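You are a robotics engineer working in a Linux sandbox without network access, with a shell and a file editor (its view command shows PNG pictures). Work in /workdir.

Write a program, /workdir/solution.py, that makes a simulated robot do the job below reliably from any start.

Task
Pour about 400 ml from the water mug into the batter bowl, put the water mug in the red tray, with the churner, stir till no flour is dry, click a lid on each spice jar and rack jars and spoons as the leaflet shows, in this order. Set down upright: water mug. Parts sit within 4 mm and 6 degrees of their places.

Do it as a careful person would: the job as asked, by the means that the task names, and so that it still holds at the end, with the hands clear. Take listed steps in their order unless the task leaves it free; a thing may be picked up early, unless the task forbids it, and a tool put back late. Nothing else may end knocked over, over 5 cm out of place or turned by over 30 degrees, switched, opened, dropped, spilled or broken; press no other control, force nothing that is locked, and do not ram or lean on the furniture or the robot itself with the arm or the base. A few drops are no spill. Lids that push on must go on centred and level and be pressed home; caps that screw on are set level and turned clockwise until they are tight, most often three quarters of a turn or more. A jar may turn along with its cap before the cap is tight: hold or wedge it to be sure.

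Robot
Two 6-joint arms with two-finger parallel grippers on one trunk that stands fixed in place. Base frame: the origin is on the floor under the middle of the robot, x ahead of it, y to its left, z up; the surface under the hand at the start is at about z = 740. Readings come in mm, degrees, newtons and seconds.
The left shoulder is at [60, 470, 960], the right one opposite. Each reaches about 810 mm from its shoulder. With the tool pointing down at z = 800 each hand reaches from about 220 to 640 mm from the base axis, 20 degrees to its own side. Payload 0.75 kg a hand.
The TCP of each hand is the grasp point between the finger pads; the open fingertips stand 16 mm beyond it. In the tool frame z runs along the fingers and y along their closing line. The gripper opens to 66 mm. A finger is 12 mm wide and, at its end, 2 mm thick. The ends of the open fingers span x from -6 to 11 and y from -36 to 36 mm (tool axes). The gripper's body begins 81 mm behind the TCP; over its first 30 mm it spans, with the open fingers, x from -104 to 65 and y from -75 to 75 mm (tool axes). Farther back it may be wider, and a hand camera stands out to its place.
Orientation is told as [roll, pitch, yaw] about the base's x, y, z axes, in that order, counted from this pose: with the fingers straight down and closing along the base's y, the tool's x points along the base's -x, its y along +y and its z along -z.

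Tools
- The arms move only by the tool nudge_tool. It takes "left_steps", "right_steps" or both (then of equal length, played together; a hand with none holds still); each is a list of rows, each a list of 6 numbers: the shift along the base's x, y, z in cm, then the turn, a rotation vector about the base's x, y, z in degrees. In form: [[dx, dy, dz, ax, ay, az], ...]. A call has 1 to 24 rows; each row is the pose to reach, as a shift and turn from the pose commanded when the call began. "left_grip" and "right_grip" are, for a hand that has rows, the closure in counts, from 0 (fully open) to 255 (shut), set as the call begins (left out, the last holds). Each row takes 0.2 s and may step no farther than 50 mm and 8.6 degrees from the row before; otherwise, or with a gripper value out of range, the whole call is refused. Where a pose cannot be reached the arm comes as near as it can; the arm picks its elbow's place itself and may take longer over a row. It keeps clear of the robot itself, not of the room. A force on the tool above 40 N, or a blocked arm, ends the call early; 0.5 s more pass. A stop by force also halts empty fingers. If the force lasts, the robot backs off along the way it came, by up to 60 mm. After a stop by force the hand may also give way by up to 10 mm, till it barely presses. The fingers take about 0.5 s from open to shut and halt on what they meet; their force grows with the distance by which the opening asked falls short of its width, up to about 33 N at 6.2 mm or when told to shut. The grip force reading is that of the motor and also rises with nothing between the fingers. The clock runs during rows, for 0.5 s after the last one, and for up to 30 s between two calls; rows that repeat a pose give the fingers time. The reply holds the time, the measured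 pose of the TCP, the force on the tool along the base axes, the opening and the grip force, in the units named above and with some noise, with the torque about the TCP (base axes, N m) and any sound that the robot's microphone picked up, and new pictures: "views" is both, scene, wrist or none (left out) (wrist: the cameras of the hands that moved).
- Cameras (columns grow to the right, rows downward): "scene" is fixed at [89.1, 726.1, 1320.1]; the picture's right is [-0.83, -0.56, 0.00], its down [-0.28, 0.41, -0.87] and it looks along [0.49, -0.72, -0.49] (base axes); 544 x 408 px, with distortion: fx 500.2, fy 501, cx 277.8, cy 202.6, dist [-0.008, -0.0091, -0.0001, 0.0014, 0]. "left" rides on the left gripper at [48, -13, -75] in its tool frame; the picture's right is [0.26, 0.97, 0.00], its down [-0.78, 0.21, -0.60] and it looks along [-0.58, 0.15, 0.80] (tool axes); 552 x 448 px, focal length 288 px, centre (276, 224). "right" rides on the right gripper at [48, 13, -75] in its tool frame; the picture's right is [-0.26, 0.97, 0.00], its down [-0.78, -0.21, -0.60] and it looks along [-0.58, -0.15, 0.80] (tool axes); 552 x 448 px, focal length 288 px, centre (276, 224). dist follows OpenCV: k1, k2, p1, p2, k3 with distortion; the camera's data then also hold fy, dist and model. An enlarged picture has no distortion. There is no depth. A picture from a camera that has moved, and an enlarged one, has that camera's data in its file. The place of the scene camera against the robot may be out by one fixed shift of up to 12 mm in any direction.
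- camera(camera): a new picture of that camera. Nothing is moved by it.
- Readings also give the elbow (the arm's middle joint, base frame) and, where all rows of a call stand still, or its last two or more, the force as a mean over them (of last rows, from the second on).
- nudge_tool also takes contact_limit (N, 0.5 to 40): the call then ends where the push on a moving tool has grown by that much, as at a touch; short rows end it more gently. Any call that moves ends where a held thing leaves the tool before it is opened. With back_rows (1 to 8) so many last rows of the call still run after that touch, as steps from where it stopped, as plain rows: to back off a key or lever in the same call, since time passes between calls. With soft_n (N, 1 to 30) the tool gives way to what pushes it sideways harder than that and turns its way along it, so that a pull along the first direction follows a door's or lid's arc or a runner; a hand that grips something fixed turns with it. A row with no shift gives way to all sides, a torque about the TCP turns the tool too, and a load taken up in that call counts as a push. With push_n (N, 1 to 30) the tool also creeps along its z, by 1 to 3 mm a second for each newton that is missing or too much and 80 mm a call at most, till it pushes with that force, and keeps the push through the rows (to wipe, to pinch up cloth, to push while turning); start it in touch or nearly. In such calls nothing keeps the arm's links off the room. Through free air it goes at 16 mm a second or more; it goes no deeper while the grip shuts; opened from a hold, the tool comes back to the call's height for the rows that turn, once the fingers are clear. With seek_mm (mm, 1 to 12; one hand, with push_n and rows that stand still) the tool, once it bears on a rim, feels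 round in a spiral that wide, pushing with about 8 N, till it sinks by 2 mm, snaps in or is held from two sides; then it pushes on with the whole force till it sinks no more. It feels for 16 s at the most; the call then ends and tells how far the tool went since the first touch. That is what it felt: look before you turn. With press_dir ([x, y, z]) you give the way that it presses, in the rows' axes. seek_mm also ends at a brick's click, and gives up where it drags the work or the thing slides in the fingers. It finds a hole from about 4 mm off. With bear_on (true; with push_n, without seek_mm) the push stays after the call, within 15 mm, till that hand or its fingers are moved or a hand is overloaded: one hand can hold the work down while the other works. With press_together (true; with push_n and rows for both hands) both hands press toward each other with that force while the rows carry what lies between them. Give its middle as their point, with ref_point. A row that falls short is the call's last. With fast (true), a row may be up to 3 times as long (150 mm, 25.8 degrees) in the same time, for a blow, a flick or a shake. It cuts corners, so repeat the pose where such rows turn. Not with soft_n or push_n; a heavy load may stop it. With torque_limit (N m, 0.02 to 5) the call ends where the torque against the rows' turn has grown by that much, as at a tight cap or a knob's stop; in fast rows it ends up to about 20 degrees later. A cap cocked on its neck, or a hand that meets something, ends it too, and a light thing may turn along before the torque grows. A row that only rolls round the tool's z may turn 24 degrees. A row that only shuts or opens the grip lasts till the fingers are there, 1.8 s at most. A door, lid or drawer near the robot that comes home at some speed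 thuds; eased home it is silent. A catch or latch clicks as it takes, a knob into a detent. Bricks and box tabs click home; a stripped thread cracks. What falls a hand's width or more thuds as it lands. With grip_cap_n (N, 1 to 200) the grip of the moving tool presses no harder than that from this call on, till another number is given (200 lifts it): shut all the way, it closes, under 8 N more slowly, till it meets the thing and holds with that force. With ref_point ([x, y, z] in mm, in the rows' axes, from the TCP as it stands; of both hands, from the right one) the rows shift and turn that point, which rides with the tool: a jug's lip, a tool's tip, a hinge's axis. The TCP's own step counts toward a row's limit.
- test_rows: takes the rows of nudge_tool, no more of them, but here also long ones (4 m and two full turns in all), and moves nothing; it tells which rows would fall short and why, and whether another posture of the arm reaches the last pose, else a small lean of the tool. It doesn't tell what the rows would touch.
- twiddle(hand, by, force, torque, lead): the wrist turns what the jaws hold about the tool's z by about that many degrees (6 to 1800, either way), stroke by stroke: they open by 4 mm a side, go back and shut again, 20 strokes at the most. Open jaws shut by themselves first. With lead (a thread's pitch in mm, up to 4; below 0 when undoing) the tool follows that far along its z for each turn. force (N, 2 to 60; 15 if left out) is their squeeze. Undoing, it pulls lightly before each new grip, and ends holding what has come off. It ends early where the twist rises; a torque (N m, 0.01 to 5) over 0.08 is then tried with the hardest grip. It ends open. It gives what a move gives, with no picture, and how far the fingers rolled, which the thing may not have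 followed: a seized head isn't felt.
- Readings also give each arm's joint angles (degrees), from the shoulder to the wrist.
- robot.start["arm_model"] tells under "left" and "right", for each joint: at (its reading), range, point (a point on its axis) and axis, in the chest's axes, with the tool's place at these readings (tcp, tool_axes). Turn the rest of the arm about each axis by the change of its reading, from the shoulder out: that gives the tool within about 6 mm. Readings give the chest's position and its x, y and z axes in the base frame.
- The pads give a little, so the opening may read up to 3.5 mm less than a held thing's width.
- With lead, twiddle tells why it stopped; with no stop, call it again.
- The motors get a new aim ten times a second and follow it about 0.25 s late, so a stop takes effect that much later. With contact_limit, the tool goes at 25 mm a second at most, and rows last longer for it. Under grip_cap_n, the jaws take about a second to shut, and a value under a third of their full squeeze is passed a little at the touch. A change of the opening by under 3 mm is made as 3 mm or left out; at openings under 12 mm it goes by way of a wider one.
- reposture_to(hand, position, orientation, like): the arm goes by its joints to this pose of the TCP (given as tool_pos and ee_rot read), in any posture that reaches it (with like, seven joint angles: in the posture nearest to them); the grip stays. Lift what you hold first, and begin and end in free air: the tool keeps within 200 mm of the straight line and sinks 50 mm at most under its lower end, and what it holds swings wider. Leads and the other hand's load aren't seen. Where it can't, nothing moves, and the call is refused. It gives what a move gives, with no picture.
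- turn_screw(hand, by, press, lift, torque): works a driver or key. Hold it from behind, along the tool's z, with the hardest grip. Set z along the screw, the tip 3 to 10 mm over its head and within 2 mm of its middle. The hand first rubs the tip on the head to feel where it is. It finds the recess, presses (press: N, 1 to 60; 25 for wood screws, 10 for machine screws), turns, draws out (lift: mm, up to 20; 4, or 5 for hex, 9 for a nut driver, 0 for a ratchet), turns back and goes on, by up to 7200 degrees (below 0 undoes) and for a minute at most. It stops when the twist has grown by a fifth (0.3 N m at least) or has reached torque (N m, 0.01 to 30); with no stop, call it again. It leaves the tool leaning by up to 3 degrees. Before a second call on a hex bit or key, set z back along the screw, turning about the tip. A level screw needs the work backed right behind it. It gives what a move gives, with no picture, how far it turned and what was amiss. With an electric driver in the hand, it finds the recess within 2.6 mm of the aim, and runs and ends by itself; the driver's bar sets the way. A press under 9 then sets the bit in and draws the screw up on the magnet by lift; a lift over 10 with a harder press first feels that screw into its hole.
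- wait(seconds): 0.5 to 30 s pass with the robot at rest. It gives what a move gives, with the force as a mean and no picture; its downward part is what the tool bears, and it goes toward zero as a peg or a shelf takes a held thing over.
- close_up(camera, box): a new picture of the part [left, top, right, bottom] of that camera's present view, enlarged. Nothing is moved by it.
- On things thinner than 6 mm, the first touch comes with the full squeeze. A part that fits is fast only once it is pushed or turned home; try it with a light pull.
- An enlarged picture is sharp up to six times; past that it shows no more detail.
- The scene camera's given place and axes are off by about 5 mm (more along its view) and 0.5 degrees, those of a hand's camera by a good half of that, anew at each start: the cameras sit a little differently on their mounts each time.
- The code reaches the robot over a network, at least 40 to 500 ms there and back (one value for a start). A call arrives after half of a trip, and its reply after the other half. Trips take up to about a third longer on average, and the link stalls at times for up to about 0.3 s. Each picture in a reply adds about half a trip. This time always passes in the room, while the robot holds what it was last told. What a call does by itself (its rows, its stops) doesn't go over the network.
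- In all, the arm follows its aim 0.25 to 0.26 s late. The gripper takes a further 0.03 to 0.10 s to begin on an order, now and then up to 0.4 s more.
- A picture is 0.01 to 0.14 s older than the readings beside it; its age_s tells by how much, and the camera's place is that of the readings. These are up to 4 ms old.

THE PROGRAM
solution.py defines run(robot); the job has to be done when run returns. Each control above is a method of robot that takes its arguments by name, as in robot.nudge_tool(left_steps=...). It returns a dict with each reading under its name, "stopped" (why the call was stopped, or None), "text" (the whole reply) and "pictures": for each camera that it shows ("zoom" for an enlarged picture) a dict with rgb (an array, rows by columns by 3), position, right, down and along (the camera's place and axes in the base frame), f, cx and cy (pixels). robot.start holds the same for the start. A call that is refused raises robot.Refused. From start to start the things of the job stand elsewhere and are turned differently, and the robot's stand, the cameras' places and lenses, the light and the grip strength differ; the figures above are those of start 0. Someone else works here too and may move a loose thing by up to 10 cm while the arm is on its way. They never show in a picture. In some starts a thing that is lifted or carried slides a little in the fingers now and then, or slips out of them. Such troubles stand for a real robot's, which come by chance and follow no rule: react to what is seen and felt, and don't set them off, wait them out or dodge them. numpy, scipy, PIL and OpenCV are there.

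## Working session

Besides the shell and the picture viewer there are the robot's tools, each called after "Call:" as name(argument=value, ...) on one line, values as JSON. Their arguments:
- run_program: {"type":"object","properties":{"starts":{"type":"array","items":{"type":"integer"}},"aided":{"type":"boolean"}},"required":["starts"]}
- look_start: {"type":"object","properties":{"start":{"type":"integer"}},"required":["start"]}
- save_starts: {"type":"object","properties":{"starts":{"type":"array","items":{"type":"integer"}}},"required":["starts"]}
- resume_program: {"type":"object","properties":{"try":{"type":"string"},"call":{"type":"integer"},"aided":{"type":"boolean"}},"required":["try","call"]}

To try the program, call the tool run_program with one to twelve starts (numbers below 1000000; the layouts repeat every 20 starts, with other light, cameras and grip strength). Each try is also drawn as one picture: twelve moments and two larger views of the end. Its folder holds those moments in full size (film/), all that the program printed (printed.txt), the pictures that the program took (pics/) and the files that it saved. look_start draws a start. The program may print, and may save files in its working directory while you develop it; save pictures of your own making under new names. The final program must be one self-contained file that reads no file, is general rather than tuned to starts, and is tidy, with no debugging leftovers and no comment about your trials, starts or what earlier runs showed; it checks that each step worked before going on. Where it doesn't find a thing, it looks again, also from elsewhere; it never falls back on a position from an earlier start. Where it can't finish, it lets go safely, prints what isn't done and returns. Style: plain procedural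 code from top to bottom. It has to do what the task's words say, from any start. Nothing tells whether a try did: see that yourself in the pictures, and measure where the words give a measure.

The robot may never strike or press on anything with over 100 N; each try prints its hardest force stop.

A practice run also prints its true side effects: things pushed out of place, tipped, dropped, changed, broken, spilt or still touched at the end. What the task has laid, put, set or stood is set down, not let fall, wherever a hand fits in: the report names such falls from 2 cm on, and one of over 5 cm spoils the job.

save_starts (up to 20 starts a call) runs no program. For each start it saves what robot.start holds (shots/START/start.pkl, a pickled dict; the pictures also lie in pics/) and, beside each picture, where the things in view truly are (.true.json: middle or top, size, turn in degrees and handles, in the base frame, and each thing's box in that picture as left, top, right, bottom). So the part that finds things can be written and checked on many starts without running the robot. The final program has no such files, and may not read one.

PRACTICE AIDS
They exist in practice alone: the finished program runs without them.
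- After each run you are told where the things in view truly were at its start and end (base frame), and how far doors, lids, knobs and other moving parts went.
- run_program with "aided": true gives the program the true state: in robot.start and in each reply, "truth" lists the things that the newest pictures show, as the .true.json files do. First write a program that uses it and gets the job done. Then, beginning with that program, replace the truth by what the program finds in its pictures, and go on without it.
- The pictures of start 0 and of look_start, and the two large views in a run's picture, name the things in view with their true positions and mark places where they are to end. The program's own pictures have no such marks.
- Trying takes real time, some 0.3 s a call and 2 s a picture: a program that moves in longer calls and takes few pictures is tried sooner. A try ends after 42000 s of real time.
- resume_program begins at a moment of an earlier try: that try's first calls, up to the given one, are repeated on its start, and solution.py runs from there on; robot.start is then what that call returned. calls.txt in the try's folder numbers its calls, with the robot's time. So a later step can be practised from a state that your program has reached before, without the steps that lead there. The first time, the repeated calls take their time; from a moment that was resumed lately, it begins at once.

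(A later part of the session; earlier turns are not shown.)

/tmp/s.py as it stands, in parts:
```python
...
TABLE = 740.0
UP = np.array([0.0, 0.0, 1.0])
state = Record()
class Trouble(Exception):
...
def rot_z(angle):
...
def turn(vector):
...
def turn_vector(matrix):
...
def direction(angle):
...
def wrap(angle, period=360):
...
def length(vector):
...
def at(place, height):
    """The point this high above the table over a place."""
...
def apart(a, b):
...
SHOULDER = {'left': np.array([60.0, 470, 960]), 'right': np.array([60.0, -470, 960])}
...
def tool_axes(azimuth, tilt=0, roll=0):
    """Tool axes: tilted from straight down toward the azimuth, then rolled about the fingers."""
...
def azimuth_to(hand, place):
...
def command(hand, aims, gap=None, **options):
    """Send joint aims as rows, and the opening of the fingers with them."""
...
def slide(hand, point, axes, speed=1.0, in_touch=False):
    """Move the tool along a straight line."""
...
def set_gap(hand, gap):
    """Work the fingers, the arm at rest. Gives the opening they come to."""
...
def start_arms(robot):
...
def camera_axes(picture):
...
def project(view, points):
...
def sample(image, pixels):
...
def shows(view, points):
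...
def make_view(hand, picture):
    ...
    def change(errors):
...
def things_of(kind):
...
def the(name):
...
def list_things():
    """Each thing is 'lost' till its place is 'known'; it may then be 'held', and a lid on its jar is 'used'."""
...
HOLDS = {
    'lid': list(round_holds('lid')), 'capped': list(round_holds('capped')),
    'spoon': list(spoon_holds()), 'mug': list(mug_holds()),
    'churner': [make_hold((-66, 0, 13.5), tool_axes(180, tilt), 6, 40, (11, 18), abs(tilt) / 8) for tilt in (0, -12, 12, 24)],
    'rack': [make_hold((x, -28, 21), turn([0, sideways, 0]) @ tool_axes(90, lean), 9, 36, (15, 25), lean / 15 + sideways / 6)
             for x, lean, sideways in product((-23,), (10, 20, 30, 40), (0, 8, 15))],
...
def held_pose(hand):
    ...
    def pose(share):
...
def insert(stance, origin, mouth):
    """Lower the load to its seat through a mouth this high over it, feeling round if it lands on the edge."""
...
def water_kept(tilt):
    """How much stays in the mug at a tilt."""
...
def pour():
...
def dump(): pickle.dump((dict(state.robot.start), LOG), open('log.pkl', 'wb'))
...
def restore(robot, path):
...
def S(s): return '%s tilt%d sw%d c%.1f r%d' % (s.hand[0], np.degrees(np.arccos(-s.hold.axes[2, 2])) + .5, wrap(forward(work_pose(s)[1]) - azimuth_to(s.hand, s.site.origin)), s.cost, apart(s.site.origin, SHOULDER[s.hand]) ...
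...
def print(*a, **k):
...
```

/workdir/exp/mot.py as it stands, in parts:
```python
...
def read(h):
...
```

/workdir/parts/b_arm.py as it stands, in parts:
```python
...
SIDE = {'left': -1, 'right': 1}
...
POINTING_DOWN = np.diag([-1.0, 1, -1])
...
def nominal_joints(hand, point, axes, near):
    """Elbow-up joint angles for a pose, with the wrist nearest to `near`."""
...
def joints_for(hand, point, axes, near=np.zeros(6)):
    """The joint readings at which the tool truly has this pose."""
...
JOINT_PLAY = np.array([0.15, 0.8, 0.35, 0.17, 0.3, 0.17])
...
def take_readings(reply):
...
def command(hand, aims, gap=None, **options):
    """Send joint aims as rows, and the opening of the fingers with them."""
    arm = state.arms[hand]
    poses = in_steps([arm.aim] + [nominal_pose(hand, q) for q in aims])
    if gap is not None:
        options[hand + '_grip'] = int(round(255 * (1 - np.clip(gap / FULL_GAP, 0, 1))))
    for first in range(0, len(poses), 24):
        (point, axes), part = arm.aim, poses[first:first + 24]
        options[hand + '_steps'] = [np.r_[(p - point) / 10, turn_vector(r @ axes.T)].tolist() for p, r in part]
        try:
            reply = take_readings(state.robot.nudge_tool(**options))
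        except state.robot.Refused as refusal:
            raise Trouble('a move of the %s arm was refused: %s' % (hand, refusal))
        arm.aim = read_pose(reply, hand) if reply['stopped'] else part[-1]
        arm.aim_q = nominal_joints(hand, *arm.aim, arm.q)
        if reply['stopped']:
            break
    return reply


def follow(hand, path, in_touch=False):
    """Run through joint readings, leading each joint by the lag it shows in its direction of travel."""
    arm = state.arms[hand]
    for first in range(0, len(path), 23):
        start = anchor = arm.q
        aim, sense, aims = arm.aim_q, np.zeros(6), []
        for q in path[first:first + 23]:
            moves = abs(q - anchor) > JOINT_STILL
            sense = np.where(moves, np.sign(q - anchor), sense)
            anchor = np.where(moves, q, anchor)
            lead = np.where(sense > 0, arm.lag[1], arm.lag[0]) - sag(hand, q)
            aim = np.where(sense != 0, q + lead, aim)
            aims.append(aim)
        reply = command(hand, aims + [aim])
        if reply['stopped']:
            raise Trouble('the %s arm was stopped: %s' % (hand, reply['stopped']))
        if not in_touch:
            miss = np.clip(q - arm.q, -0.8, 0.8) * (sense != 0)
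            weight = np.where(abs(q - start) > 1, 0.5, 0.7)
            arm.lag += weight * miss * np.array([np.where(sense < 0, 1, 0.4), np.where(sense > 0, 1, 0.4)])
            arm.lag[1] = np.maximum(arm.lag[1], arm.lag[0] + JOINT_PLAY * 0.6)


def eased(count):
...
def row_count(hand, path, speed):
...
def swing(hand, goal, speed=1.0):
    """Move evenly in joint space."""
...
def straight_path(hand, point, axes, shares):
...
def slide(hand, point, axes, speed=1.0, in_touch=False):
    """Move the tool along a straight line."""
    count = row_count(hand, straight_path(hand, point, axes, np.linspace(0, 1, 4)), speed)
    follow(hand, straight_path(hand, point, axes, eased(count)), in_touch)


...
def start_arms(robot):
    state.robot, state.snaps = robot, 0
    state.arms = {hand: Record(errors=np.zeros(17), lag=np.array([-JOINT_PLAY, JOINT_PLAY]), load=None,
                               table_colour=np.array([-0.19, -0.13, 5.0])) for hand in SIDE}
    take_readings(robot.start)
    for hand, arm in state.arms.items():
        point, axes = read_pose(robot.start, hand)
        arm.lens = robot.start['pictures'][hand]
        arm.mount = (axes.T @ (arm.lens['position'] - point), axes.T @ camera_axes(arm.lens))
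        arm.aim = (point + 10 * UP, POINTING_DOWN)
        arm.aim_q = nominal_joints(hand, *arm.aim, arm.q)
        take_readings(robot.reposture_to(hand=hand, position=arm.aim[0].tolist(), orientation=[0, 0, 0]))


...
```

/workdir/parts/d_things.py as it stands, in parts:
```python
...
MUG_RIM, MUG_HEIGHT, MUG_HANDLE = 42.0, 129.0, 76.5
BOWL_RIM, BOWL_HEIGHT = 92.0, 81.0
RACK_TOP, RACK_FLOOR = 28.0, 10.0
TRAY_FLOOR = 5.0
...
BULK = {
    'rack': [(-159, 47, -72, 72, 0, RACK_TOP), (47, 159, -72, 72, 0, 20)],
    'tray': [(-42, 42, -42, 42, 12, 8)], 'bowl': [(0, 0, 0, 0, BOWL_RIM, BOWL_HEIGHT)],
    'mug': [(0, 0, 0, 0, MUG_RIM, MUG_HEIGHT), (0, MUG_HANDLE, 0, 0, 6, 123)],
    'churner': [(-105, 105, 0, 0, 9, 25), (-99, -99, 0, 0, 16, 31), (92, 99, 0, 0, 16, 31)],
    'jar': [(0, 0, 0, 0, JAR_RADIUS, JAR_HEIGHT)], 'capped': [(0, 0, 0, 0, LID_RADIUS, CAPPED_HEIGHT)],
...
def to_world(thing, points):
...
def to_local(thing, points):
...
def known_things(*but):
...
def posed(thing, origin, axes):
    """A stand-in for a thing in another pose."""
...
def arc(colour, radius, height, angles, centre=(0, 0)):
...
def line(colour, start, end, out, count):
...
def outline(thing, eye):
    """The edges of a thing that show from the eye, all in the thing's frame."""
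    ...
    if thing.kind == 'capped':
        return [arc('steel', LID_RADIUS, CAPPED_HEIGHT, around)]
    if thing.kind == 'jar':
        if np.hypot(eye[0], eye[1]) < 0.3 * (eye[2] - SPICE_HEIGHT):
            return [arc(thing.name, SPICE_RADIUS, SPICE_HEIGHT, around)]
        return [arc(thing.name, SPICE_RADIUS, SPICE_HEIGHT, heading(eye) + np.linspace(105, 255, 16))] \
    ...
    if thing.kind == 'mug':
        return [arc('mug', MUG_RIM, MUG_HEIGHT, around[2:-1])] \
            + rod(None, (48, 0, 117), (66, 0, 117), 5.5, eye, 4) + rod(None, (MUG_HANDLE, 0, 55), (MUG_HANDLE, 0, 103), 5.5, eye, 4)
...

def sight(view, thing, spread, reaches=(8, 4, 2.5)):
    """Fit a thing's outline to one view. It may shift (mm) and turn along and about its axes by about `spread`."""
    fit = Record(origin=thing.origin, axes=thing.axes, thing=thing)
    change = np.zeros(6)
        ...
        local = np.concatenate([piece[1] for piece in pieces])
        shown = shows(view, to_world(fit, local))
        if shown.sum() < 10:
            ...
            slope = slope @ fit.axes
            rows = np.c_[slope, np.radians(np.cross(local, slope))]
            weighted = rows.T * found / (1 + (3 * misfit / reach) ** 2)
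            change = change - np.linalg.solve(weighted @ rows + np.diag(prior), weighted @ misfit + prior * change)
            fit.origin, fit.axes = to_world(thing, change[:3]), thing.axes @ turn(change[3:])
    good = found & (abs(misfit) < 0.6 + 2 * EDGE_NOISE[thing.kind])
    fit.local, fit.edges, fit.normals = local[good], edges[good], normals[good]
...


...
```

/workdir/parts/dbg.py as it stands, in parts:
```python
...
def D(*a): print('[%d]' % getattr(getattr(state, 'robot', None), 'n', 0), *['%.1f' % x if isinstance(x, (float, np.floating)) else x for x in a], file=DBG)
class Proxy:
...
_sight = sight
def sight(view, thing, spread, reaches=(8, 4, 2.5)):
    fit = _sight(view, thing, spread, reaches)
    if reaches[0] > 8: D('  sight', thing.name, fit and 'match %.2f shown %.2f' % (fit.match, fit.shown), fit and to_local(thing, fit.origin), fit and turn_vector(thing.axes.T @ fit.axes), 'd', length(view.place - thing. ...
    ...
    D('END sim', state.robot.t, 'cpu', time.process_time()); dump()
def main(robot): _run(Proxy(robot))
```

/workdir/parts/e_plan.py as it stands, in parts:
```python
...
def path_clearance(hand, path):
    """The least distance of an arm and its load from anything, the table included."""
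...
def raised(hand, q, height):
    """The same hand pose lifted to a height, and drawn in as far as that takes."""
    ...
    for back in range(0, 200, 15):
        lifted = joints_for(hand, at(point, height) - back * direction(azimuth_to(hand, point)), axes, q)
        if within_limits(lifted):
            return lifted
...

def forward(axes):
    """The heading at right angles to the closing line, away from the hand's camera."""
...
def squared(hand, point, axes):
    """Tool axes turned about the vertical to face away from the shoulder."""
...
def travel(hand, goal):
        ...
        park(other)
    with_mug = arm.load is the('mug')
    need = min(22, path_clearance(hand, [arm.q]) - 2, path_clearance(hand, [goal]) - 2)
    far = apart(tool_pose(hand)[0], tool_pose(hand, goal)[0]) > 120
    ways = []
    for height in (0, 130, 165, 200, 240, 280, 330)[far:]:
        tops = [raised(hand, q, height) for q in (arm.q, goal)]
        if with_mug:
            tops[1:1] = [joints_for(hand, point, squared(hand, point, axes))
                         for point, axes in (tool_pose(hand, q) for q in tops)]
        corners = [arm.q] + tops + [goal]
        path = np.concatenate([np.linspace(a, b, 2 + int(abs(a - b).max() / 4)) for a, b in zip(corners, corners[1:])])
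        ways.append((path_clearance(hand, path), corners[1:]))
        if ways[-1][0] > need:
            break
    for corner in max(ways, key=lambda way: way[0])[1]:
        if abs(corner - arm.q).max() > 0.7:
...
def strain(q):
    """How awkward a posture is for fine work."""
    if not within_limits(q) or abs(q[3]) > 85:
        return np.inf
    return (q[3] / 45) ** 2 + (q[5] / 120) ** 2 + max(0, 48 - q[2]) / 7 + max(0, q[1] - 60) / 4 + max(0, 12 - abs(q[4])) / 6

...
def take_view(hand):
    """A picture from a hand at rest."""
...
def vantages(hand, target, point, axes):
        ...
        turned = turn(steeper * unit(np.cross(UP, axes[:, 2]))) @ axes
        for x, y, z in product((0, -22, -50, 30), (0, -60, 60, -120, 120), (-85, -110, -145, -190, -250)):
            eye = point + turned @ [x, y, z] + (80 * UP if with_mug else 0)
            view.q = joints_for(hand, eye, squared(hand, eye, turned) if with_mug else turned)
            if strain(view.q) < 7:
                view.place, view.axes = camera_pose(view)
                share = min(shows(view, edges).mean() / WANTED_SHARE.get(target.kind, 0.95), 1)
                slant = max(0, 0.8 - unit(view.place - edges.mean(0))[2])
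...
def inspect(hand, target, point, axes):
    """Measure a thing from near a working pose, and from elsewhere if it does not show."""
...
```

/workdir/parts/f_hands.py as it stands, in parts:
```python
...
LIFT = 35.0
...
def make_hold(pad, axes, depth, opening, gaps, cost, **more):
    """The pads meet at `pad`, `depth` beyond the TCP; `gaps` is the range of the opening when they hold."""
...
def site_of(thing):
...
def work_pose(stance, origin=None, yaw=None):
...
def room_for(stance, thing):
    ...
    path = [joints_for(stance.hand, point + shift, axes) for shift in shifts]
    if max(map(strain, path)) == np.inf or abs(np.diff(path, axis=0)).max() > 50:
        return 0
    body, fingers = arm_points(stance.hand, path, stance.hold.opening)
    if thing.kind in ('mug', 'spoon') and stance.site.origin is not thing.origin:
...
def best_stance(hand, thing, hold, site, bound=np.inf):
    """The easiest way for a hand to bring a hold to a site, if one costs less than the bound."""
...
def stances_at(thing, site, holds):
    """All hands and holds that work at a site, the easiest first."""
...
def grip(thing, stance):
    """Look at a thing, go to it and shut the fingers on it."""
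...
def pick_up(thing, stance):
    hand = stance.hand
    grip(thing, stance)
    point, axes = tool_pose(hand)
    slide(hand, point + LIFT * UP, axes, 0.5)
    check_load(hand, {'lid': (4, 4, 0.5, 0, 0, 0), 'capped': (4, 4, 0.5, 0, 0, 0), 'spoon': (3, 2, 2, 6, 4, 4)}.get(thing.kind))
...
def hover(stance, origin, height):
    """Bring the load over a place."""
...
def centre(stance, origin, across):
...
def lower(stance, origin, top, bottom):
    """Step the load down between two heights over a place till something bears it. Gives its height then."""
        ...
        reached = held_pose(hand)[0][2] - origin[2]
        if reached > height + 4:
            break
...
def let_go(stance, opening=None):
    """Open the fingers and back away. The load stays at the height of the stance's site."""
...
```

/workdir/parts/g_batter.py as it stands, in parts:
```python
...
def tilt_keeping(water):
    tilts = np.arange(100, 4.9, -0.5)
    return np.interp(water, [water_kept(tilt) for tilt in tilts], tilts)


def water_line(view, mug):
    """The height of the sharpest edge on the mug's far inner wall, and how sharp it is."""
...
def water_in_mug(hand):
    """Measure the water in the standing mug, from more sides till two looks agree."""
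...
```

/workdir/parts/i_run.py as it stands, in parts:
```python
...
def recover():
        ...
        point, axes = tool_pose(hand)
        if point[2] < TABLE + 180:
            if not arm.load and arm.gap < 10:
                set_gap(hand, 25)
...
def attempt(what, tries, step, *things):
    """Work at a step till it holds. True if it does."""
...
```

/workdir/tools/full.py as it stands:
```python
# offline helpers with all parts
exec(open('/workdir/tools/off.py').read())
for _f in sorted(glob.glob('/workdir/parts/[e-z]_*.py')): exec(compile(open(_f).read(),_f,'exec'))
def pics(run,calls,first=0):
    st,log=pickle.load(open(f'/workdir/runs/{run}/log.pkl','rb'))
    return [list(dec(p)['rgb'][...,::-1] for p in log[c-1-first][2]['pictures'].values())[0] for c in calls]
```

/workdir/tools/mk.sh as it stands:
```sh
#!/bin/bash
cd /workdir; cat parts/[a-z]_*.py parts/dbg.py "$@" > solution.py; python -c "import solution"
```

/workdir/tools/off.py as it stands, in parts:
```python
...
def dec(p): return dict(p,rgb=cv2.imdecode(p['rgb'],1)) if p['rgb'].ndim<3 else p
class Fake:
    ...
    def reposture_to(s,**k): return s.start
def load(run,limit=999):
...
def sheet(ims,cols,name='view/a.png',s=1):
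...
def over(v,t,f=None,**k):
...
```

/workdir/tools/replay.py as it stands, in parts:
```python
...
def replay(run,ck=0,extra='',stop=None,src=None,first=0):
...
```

```bash
cd /workdir; cp -r parts old4
cat > /tmp/ed.py <<'E'
def sub(f,*pairs):
    f='/workdir/parts/'+f; s=open(f).read()
    for a,b in zip(pairs[::2],pairs[1::2]):
        assert s.count(a)==1,(f,s.count(a),a); s=s.replace(a,b)
    open(f,'w').write(s)
E
cp /tmp/ed.py tools/ed.py; python3 - <<'E'
exec(open('/workdir/tools/ed.py').read())
sub('b_arm.py',
"""        arm.aim_q = nominal_joints(hand, *arm.aim, arm.q)
        if reply['stopped']:
            break
    return reply
""","""        arm.aim_q = nominal_joints(hand, *arm.aim, arm.q)
        arm.adrift = arm.adrift or bool(reply['stopped']) or 'out of reach' in reply['text']
        if reply['stopped']:
            break
    return reply


def fix_aim(hand, point, axes):
    \"\"\"Rows count from the last commanded pose, which a stop leaves unsure: command a known one.\"\"\"
    arm = state.arms[hand]
    angles = Rotation.from_matrix(axes @ POINTING_DOWN).as_euler('xyz', degrees=True)
    try:
        take_readings(state.robot.reposture_to(hand=hand, position=point.tolist(), orientation=angles.tolist(),
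                                               like=np.insert(arm.q, 2, 0).tolist()))
    except state.robot.Refused:
        return
    arm.aim, arm.aim_q = (point, axes), nominal_joints(hand, point, axes, arm.q)
    arm.lag, arm.adrift = np.array([-JOINT_PLAY, JOINT_PLAY]), False
""",
"""            arm.lag[1] = np.maximum(arm.lag[1], arm.lag[0] + JOINT_PLAY * 0.6)
""","""            play = np.clip((arm.lag[1] - arm.lag[0]) / 2, 0.3 * JOINT_PLAY, 1.6 * JOINT_PLAY)
            arm.lag = arm.lag.mean(0) + [-play, play]
""",
"""    \"\"\"Move the tool along a straight line.\"\"\"
    count = row_count(hand, straight_path(hand, point, axes, np.linspace(0, 1, 4)), speed)
    follow(hand, straight_path(hand, point, axes, eased(count)), in_touch)
""","""    \"\"\"Move the tool along a straight line, unless that would flip the wrist.\"\"\"
    count = row_count(hand, straight_path(hand, point, axes, np.linspace(0, 1, 4)), speed)
    path = straight_path(hand, point, axes, eased(count))
    if abs(path[-1][3]) > 100:
        swing(hand, joints_for(hand, point, axes), speed)
    else:
        follow(hand, path, in_touch)
""",
"""lag=np.array([-JOINT_PLAY, JOINT_PLAY]), load=None,
                               table_colour=np.array([-0.19, -0.13, 5.0])) for hand in SIDE}""",
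"""lag=np.array([-JOINT_PLAY, JOINT_PLAY]), load=None, adrift=True,
                               table_colour=np.array([-0.19, -0.13, 5.0])) for hand in SIDE}""",
"""        arm.aim = (point + 10 * UP, POINTING_DOWN)
        arm.aim_q = nominal_joints(hand, *arm.aim, arm.q)
        take_readings(robot.reposture_to(hand=hand, position=arm.aim[0].tolist(), orientation=[0, 0, 0]))
""","""        arm.aim, arm.aim_q = (point, axes), arm.q
        fix_aim(hand, point + 10 * UP, POINTING_DOWN)
""")
sub('d_things.py',
"RACK_TOP, RACK_FLOOR = 28.0, 10.0","RACK_TOP, RACK_FLOOR = 28.0, 14.0",
"[arc('mug', MUG_RIM, MUG_HEIGHT, around[2:-1])]","[arc('mug', MUG_RIM, MUG_HEIGHT, np.arange(20, 341, 8))]",
"""def sight(view, thing, spread, reaches=(8, 4, 2.5)):
    \"\"\"Fit a thing's outline to one view. It may shift (mm) and turn along and about its axes by about `spread`.\"\"\"
""","""def in_sight(view, thing, points):
    \"\"\"Which points of a thing show in a view, with no jar or mug in front of them.\"\"\"
    shown, rays = shows(view, points), view.place - points
    for other in known_things():
        if other.kind in ('jar', 'capped', 'mug') and other.number != thing.number:
            radius, top = BULK[other.kind][0][4:]
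            nearest = ((other.origin - points) * rays)[:, :2].sum(1) / np.maximum((rays[:, :2] ** 2).sum(1), 1)
            over_top = (other.origin[2] + top - points[:, 2]) / np.maximum(rays[:, 2], 1)
            passing = points + np.clip(nearest, 0, np.maximum(over_top, 0))[:, None] * rays - other.origin
            shown &= (over_top <= 0) | (length(passing[:, :2]) > radius + 2)
    return shown


def sight(view, thing, spread, reaches=(8, 4, 2.5), pivot=np.zeros(3)):
    \"\"\"Fit a thing's outline to one view. It may shift (mm) along its axes and turn about a pivot by about `spread`.\"\"\"
""",
"shown = shows(view, to_world(fit, local))","shown = in_sight(view, thing, to_world(fit, local))",
"np.radians(np.cross(local, slope))]","np.radians(np.cross(local - pivot, slope))]",
"""            fit.origin, fit.axes = to_world(thing, change[:3]), thing.axes @ turn(change[3:])
""","""            fit.axes = thing.axes @ turn(change[3:])
            fit.origin = to_world(thing, pivot + change[:3]) - fit.axes @ pivot
""")
E
cat > /tmp/t.py <<'E'
exec(open('/workdir/tools/replay.py').read())
src='''
def main(robot):
    restore(robot,'018_start21/ck_55'); pour()
'''
G=replay('018_start21',55,src,stop=83); S=G['state']; del S.robot
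pickle.dump(vars(S),open('/tmp/mugstate.pkl','wb'))
E
python3 /tmp/t.py; python3 - <<'E'
exec(open('/workdir/tools/full.py').read())
vars(state).update(pickle.load(open('/tmp/mugstate.pkl','rb')))
st,log=pickle.load(open('runs/018_start21/log.pkl','rb')); ims=[]; arm=state.arms['left']
for c in (79,83):
    r=log[c-1][2]; take_readings(r); v=make_view('left',dec(r['pictures']['left'])); v.free=v.past_fingers
    m=posed(arm.load,*held_pose('left'))
    f=sight(v,m,(1,2,2,3,8,4),(24,12,5,3),arm.pick.hold.point)
    print(f.match,f.shown,turn_vector(m.axes.T@f.axes)@arm.pick.hold.lip,np.degrees(np.arccos(f.axes[2,2])),f.origin,[t for t in r['truth'] if 'mug' in t['name']])
    im=over(v,m,f,mask=True); 
    for p in project(v,to_world(f,np.concatenate([p[1] for p in outline(m,to_local(f,v.place))]))): cv2.circle(im,(int(p[0]),int(p[1])),2,(0,255,0),1)
    ims.append(im)
sheet(ims,2,s=1.4)
print([(t,round(water_kept(t))) for t in (30,35,40,60,70,75,77,80,82,84,86,88)])
E
```

```text
0.2631578947368421 0.3333333333333333 [11.03  6.57  0.37] 13.243069275260575 [441.47  43.78 966.9 ] [{'name': 'water mug', 'centre': [452.0, 35.0, 1029.0], 'size': [125.0, 84.0, 129.0], 'yaw': 178.0, 'tilt': 9, 'foot_top_z': [958.0, 1099.0], 'handles': [[396.0, 38.0, 1039.0]]}]
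0.375 0.42105263157894735 [ 2.75  4.95 -4.69] 5.729648603182064 [512.22 -17.93 827.98] [{'name': 'water mug', 'centre': [507.0, -14.0, 893.0], 'size': [125.0, 84.0, 129.0], 'yaw': -175.0, 'tilt': 9, 'foot_top_z': [822.0, 963.0], 'handles': [[451.0, -17.0, 903.0]]}]
[(30, 470), (35, 448), (40, 423), (60, 269), (70, 151), (75, 103), (77, 85), (80, 61), (82, 47), (84, 34), (86, 22), (88, 12)]
```

View /workdir/view/a.png

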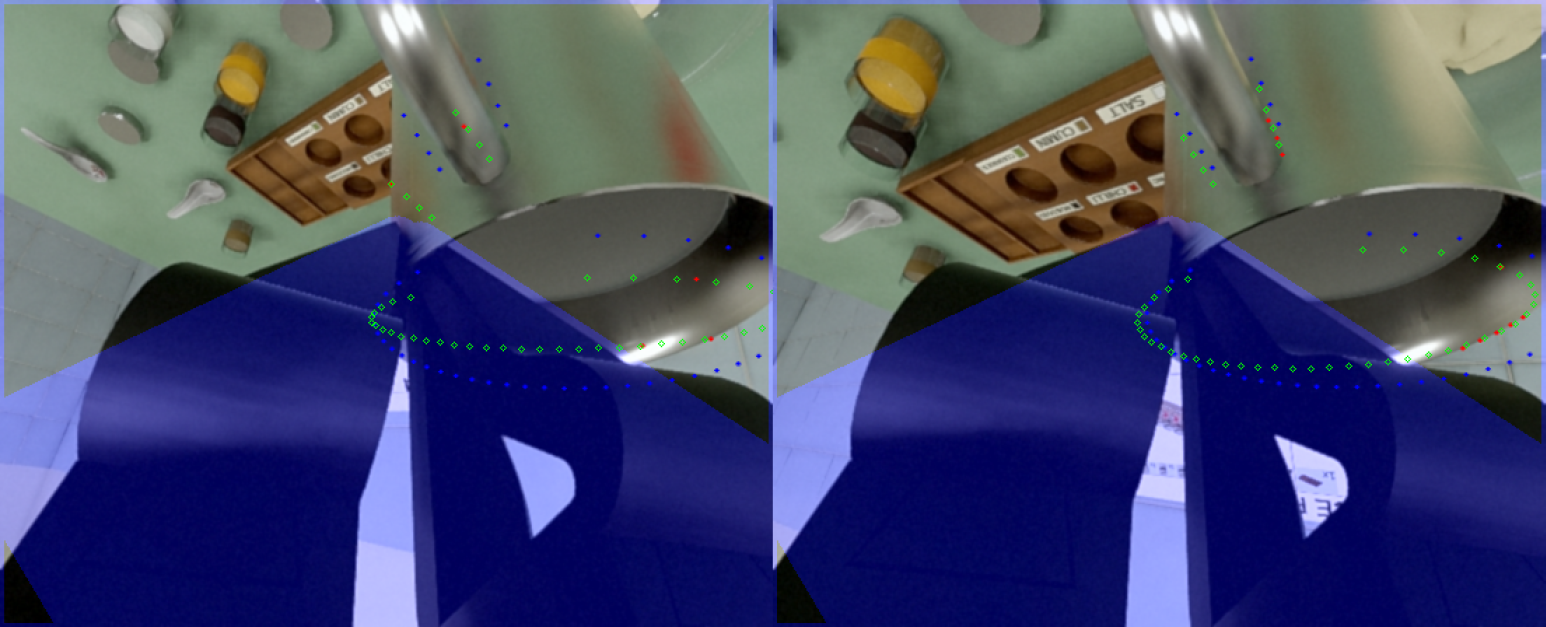

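```bash
cd /workdir; cat > /tmp/mih.py <<'E'
def match_held_mug(view, mug, pivot):
    """Search how the mug has swung and slid about the pinch, by its rim. Gives how clearly that shows, and the pose."""
    rim = arc(None, MUG_RIM - 0.5, MUG_HEIGHT, np.arange(0, 360, 4))[1] - pivot
    best, spread = np.zeros(4), np.array([7, 7, 6, 4])
    for step, count in ((2.0, 6), (0.8, 3), (0.3, 3)):
        smooth = cv2.GaussianBlur(np.log(view.rgb + 20), (0, 0), 2 * step)
        edges = np.minimum(2 * step * np.hypot(*[length(slope) for slope in np.gradient(smooth, axis=(0, 1))]), 0.12)
        changes = best + step * np.array(list(product(*[range(-count, count + 1)] * 3, range(-3, 3))))
        spins = turn(changes[:, :3])
        points = to_world(mug, pivot + rim @ spins.transpose(0, 2, 1) + changes[:, 3, None, None] * UP)
        shown = shows(view, points)
        clarity = (sample(edges, project(view, points)) * shown).sum(1) / (shown.sum(1) + 5) / 0.12
        number = (clarity - 0.03 * ((changes / spread) ** 2).sum(1)).argmax()
        best = changes[number]
    axes = mug.axes @ spins[number]
    return clarity[number], to_world(mug, pivot + best[3] * UP) - axes @ pivot, axes
E
python3 - <<'E'
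exec(open('/workdir/tools/full.py').read()); exec(open('/tmp/mih.py').read())
vars(state).update(pickle.load(open('/tmp/mugstate.pkl','rb')))
st,log=pickle.load(open('runs/018_start21/log.pkl','rb')); ims=[]; arm=state.arms['left']
def go(r,hold,T):
    take_readings(r); v=make_view('left',dec(r['pictures']['left'])); v.free=v.past_fingers
    m=posed(arm.load,*held_pose('left')); t0=time.time()
    c,o,a=match_held_mug(v,m,hold.point); f=posed(m,o,a)
    print('%.2f'%c,turn_vector(m.axes.T@f.axes)@hold.lip,to_local(m,to_world(f,hold.point))-hold.point,'tilt %.1f -> %.1f'%(np.degrees(np.arccos(m.axes[2,2])),np.degrees(np.arccos(f.axes[2,2]))),[t['tilt'] for t in T if 'mug' in t['name']],'%.1fs'%(time.time()-t0))
    ims.append(over(v,f))
for c in (79,83): go(log[c-1][2],arm.pick.hold,log[c-1][2]['truth'])
for run,cs in (('014_start1',(33,48,57,66,70)),('015_start1',(19,))):
    st,log=pickle.load(open(f'runs/{run}/log.pkl','rb')); arm.errors=pickle.load(open('runs/012_start1/'+[f for f in __import__('os').listdir('runs/012_start1') if f.startswith('ck')][0],'rb'))[1]['arms']['left'].errors if 0 else np.zeros(17)
    for side in (1,):
      hold=[h for h in HOLDS['mug'] if h.side==side and abs(h.axes[2,2]+np.cos(np.radians(45)))<.01][3]
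      arm.grasp=Record(origin=-hold.point@hold.axes,axes=hold.axes.T)
      for c in cs: go(log[c-1][2],hold,log[c-1][2].get('truth',[]))
sheet(ims,4,s=.8)
E
grep -n "pinch(" exp/e11.py exp/e12.py
```

```text
0.60 [-2.55 10.61 -1.4 ] [ 0.   0.  -3.7] tilt 0.5 -> 10.8 [9] 0.3s
0.73 [-4.53  4.67  2.9 ] [ 0.   0.  -1.4] tilt 0.2 -> 6.4 [9] 0.2s
0.57 [2.38 6.52 1.5 ] [ 0.  -0.  -1.4] tilt 1.4 -> 8.4 [5] 0.2s
exp/e11.py:9:    p, axes = pinch(az + 115, 1, 45)Traceback (most recent call last):
  File "<stdin>", line 16, in <module>
  File "<stdin>", line 8, in go
KeyError: 'tilt'
```

View /workdir/view/a.png

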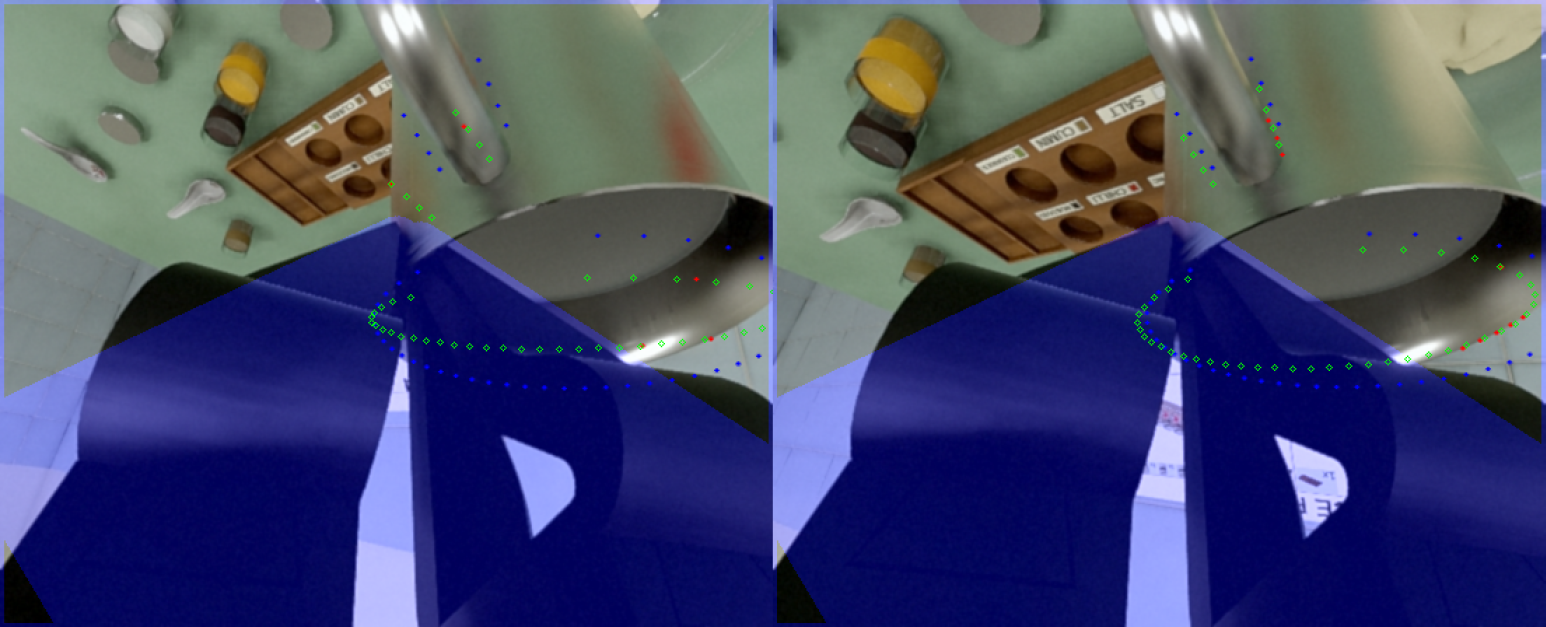

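```bash
cd /workdir; cat > /tmp/t2.py <<'E'
exec(open('/workdir/tools/full.py').read()); exec(open('/tmp/mih.py').read())
vars(state).update(pickle.load(open('/tmp/mugstate.pkl','rb')))
st,log=pickle.load(open('runs/018_start21/log.pkl','rb')); ims=[]; arm=state.arms['left']
def go(r,hold,T):
    take_readings(r); v=make_view('left',dec(r['pictures']['left'])); v.free=v.past_fingers
    m=posed(arm.load,*held_pose('left')); t0=time.time()
    c,o,a=match_held_mug(v,m,hold.point); f=posed(m,o,a)
    print('%.2f'%c,turn_vector(m.axes.T@f.axes)@hold.lip,to_local(m,to_world(f,hold.point))-hold.point,'tilt %.1f -> %.1f'%(np.degrees(np.arccos(m.axes[2,2])),np.degrees(np.arccos(f.axes[2,2]))),[t.get('tilt') for t in T if 'mug' in t['name']],'%.1fs'%(time.time()-t0))
    ims.append(over(v,f))
for c in (79,83): go(log[c-1][2],arm.pick.hold,log[c-1][2]['truth'])
for run,cs in (('014_start1',(33,48,57,66,70)),('015_start1',(19,))):
    st,log=pickle.load(open(f'runs/{run}/log.pkl','rb')); arm.errors=np.zeros(17)
    for side in (1,):
      hold=[h for h in HOLDS['mug'] if h.side==side and abs(h.axes[2,2]+np.cos(np.radians(45)))<.01][3]
      arm.grasp=Record(origin=-hold.point@hold.axes,axes=hold.axes.T)
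      for c in cs: go(log[c-1][2],hold,log[c-1][2].get('truth',[]))
sheet(ims,4,s=.85)
E
python3 /tmp/t2.py
```

```text
0.60 [-2.55 10.61 -1.4 ] [ 0.   0.  -3.7] tilt 0.5 -> 10.8 [9] 0.3s
0.73 [-4.53  4.67  2.9 ] [ 0.   0.  -1.4] tilt 0.2 -> 6.4 [9] 0.2s
0.57 [2.38 6.52 1.5 ] [ 0.  -0.  -1.4] tilt 1.4 -> 8.4 [5] 0.2s
0.42 [-4.44 -0.31  1.  ] [ 0.   0.  -0.5] tilt 35.8 -> 35.5 [37, None] 0.2s
0.43 [-4.84 -1.38 -1.7 ] [-0. -0. -5.] tilt 55.4 -> 54.0 [56, None] 0.2s
0.57 [1.45 6.3  0.6 ] [-0. -0. -3.] tilt 68.7 -> 75.1 [70, None] 0.2s
0.58 [ 0.66  2.95 -2.5 ] [-0.  -0.  -4.1] tilt 2.9 -> 5.2 [3, None] 0.2s
0.63 [0.93 7.15 2.8 ] [-0.  -0.  -3.3] tilt 76.4 -> 83.6 [77, None] 0.2s
```

View /workdir/view/a.png

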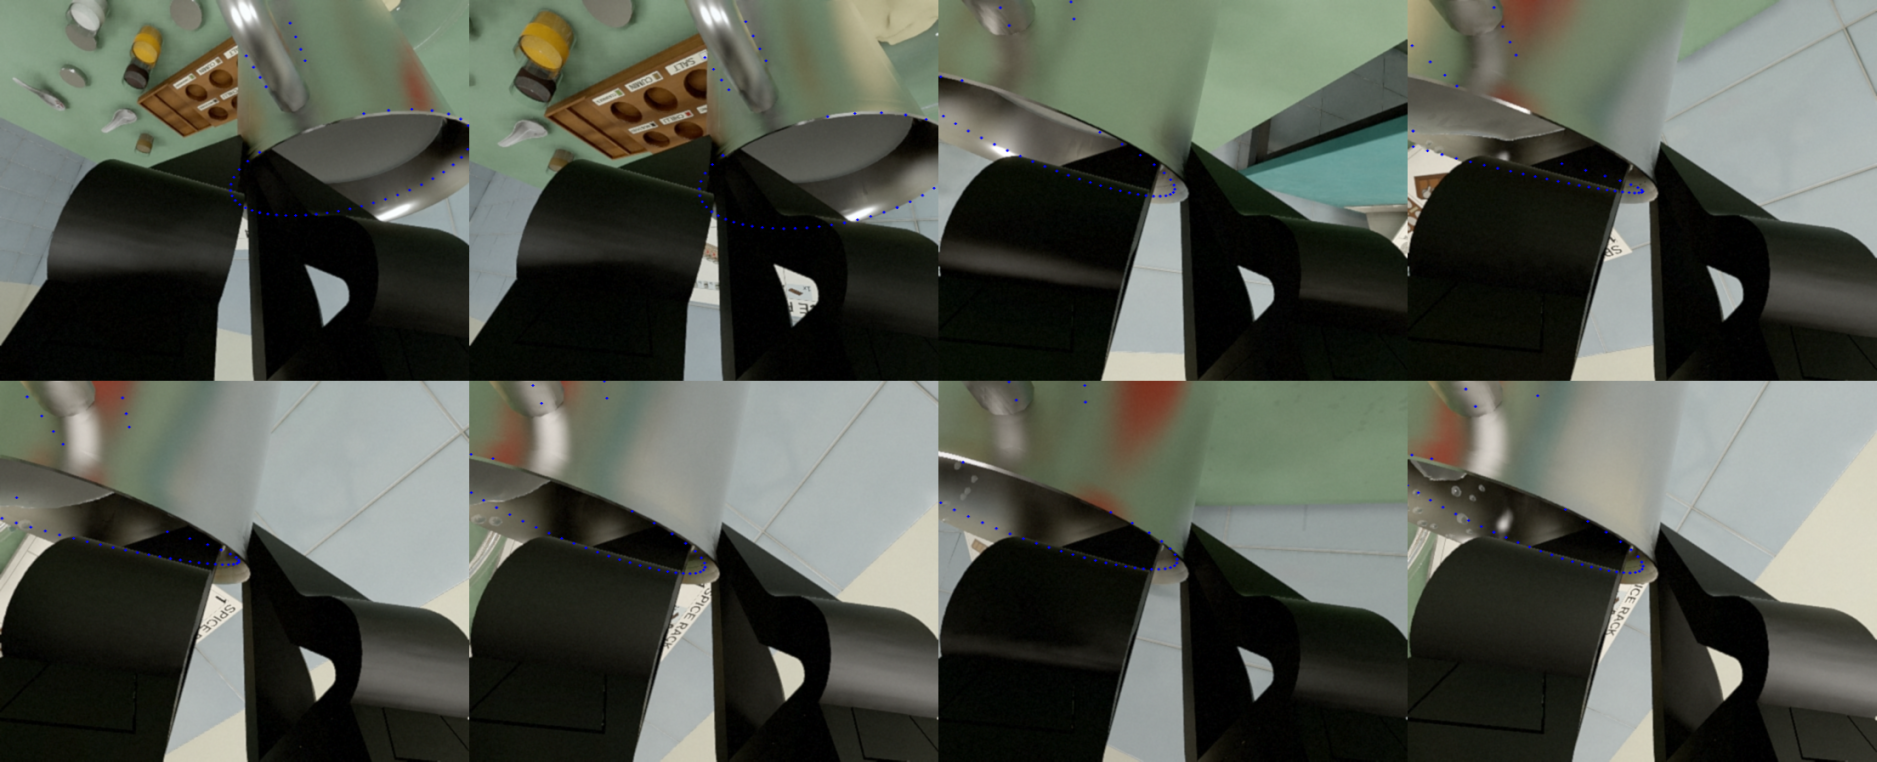

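```bash
cd /workdir
python3 - <<'E'
exec(open('/workdir/tools/ed.py').read())
sub('e_plan.py',
"""    with_mug = arm.load is the('mug')
    need = min(22, path_clearance(hand, [arm.q]) - 2, path_clearance(hand, [goal]) - 2)
    far = apart(tool_pose(hand)[0], tool_pose(hand, goal)[0]) > 120
    ways = []
    for height in (0, 130, 165, 200, 240, 280, 330)[far:]:
        tops = [raised(hand, q, height) for q in (arm.q, goal)]
        if with_mug:
            tops[1:1] = [joints_for(hand, point, squared(hand, point, axes))
                         for point, axes in (tool_pose(hand, q) for q in tops)]
        corners = [arm.q] + tops + [goal]
        path = np.concatenate([np.linspace(a, b, 2 + int(abs(a - b).max() / 4)) for a, b in zip(corners, corners[1:])])
        ways.append((path_clearance(hand, path), corners[1:]))
        if ways[-1][0] > need:
            break
""","""    if arm.adrift:
        fix_aim(hand, *arm.aim)
    with_mug = arm.load is the('mug')
    need = 30 if with_mug else 22
    need_at_ends = min(need, path_clearance(hand, [arm.q, goal]) - 2)
    far = with_mug or apart(tool_pose(hand)[0], tool_pose(hand, goal)[0]) > 120

    def room(*corners):
        return path_clearance(hand, np.concatenate([np.linspace(a, b, 2 + int(abs(a - b).max() / 4))
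                                                    for a, b in zip(corners, corners[1:])]))

    ways = []
    for height in (0, 130, 165, 200, 240, 275, 310)[far:]:
        tops = [raised(hand, q, height) for q in (arm.q, goal)]
        if with_mug:
            tops[1:1] = [joints_for(hand, point, squared(hand, point, axes))
                         for point, axes in (tool_pose(hand, q) for q in tops)]
        at_ends = min(room(arm.q, tops[0]), room(tops[-1], goal)) - need_at_ends
        ways.append((min(at_ends + 2, room(*tops) - (need if height else need_at_ends)), tops + [goal]))
        if ways[-1][0] > 0:
            break
""",
"""        lifted = joints_for(hand, at(point, height) - back * direction(azimuth_to(hand, point)), axes, q)
""","""        lifted = joints_for(hand, at(point, height) - back * direction(azimuth_to(hand, point)), axes)
""",
"abs(q[3]) > 85:","abs(q[3]) > 80:",
"max(0, 12 - abs(q[4])) / 6","max(0, 12 - abs(q[4])) / 3",
"""        for x, y, z in product((0, -22, -50, 30), (0, -60, 60, -120, 120), (-85, -110, -145, -190, -250)):
            eye = point + turned @ [x, y, z] + (80 * UP if with_mug else 0)
""","""        for x, y, z in product((0, -22, -50, 30), (0, -60, 60, -120, 120), (-85, -110, -145, -190, -250)):
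            eye = point + turned @ [x, y, z]
""",
"share = min(shows(view, edges).mean()","share = min(in_sight(view, target, edges).mean()")
sub('f_hands.py',
"""    if max(map(strain, path)) == np.inf or abs(np.diff(path, axis=0)).max() > 50:
        return 0
""","""    bends = np.array(path)[:, 4] * np.sign(path[0][4])
    if max(map(strain, path)) == np.inf or bends.min() < 4 or abs(np.diff(path, axis=0)).max() > 50:
        return 0
""",
"""    hand = stance.hand
    for height in np.linspace(top, bottom, 1 + int(np.ceil((top - bottom) / 3.5))):
""","""    hand = stance.hand
    sticking = 2.5 + (apart(origin, SHOULDER[hand]) / 380) ** 2
    for height in np.linspace(top, bottom, 1 + int(np.ceil((top - bottom) / 3.5))):
""","if reached > height + 4:","if reached > height + sticking:")
sub('g_batter.py',"np.arange(100, 4.9, -0.5)","np.arange(88, 4.9, -0.5)",
"for tilt in tilts], tilts)\n\n\ndef water_line","for tilt in tilts], tilts, left=96)\n\n\ndef water_line")
sub('i_run.py',"""        if point[2] < TABLE + 180:
""","""        if point[2] < TABLE + (260 if arm.load else 180):
""")
E
cat > exp/e20.py <<'E'
SWITCH = open('/workdir/dev_switch').read()
def truth_of(w, near):
    T = [t for t in state.robot.truth if w in t['name'] and 'centre' in t]
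    return min(T, key=lambda t: apart(t['centre'], near)) if T else None
def scene_zoom(p, half=45):
    c = state.robot.start['pictures']['scene']; s = (p - c['position']) @ camera_axes(c); u = s[:2] / s[2] * c['f'] + [c['cx'], c['cy']]
    box = np.clip(u + [[-half * 1.33, -half], [half * 1.33, half]], 0, [544, 408]); state.robot.close_up(camera='scene', box=[int(b) for b in box.ravel()])
def mug_trial(phi, depth, shift):
    mug = the('mug'); C = []
    for side, aside in product((1, -1), (*range(-115, -24, 5), *range(25, 116, 5))):
        lip = rot_z(aside + 180); pad = lip @ [-39, -side * (16 * np.sin(np.radians(phi)) - shift), MUG_HEIGHT - depth]
        hold = make_hold(pad, lip @ tool_axes(90 * side, phi), 0, 30, (1.2, 14), 0, away=55 * UP, lip=lip, side=side)
        s = best_stance('left', mug, hold, site_of(mug))
        if s: C.append((s.cost + abs(wrap(forward(work_pose(s)[1]) - azimuth_to('left', mug.origin))) / 10, s))
    if not C: D('MUG', phi, depth, shift, 'no stance'); return
    s = min(C, key=lambda c: c[0])[1]; t0 = time.time(); grip(mug, s); arm = state.arms['left']; g0 = arm.gap; p, a = tool_pose('left'); was = mug.origin, mug.axes
    take_view('left'); t1 = truth_of('mug', p)
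    slide('left', p + 25 * UP, a, .5); take_view('left'); t2 = truth_of('mug', p); o, ax = held_pose('left'); scene_zoom(o + 90 * UP)
    D('MUG', phi, depth, shift, 'side', s.hold.side, 'q5', arm.q[4], 'gap', g0, arm.gap, 'tilt', t1['tilt'], t2['tilt'], 'est', (ax[:, 2] @ rot_z(s.yaw) @ s.hold.lip)[:2] * 57.3, 'z', t2['foot_top_z'], o[2], 'yaw', t1['yaw'], t2['yaw'], 'real', time.time() - t0)
    slide('left', p, a, .4, True); let_go(s); mug.origin, mug.axes = was
def spoon_trial(spoon, mode, bottom):
    s = stances_at(spoon, site_of(spoon), [h for h in HOLDS['spoon'] if h.exact])
    if not s: return
    s = s[0]; hand = s.hand; arm = state.arms[hand]; grip(spoon, s); t1 = truth_of('spoon', spoon.origin); p, a = tool_pose(hand)
    slide(hand, p + LIFT * UP, a, .5); v = take_view(hand); v.free = v.past_fingers; t2 = truth_of('spoon', spoon.origin); m = posed(spoon, *held_pose(hand))
    f = _sight(v, m, (3, 1, 2, 2, 4, 4), (12, 6, 3), s.hold.point)
    hover(s, s.site.origin, 14); centre(s, s.site.origin + 14 * UP, 1.0); z = lower(s, s.site.origin, 9, bottom); take_view(hand); t3 = truth_of('spoon', spoon.origin); g = arm.gap
    if mode == 'steps':
        for more in (3.5, 7): set_gap(hand, g + more)
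    if mode == 'cap': command(hand, [arm.aim_q] * 3, gap=0, grip_cap_n=2); set_gap(hand, g + 7); command(hand, [arm.aim_q], grip_cap_n=200)
    take_view(hand); t4 = truth_of('spoon', spoon.origin)
    let_go(s); inspect(hand, spoon, *work_pose(s)); t5 = truth_of('spoon', spoon.origin)
    D('SPOON', mode, bottom, S(s), 'z', z, 'gap', g, 'yaw', [t['yaw'] for t in (t1, t2, t3, t4, t5)], 'tilt', [t['tilt'] for t in (t2, t3, t4)], 'move', np.subtract(t5['centre'], t1['centre'])[:2] @ rot_z(t1['yaw'])[:2, :2], f and np.r_[to_local(m, to_world(f, s.hold.point)) - s.hold.point, turn_vector(m.axes.T @ f.axes)])
def main(robot):
    robot = Proxy(robot); state.leaflet, state.water, state.poured, state.troubled, state.undone = None, None, 0.0, False, []
    start_arms(robot); list_things(); attempt('find', 1, survey)
    attempt('level', 1, lambda: D('WATER', water_in_mug('left')))
    set_gap('left', 30); scene_zoom(the('mug').origin + 90 * UP)
    for v in ((30, 6, 5), (30, 9, 5), (30, 6, -2), (30, 9, -2), (36, 7, 0), (36, 10, 4), (24, 7, -4), (30, 8, -7), (30, 8, 12)):
        try: mug_trial(*v)
        except Trouble as e: D('TROUBLE', e); return
    for k, v in enumerate((('fast', -2), ('steps', -2), ('cap', -2), ('fast', 2), ('steps', 1), ('steps', -5)) * 2):
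        spoons = [s for s in things_of('spoon') if stances_at(s, site_of(s), [h for h in HOLDS['spoon'] if h.exact])]
        if spoons: attempt('spoon', 1, spoon_trial, spoons[(k // 6) % len(spoons)], *v)
E
sed -i 's/^def sight(view, thing, spread, reaches=(8, 4, 2.5)):/def sight(view, thing, spread, reaches=(8, 4, 2.5), *a):/; s/fit = _sight(view, thing, spread, reaches)/fit = _sight(view, thing, spread, reaches, *a)/' parts/dbg.py
tools/mk.sh exp/e20.py
```

```text
(no output)
```

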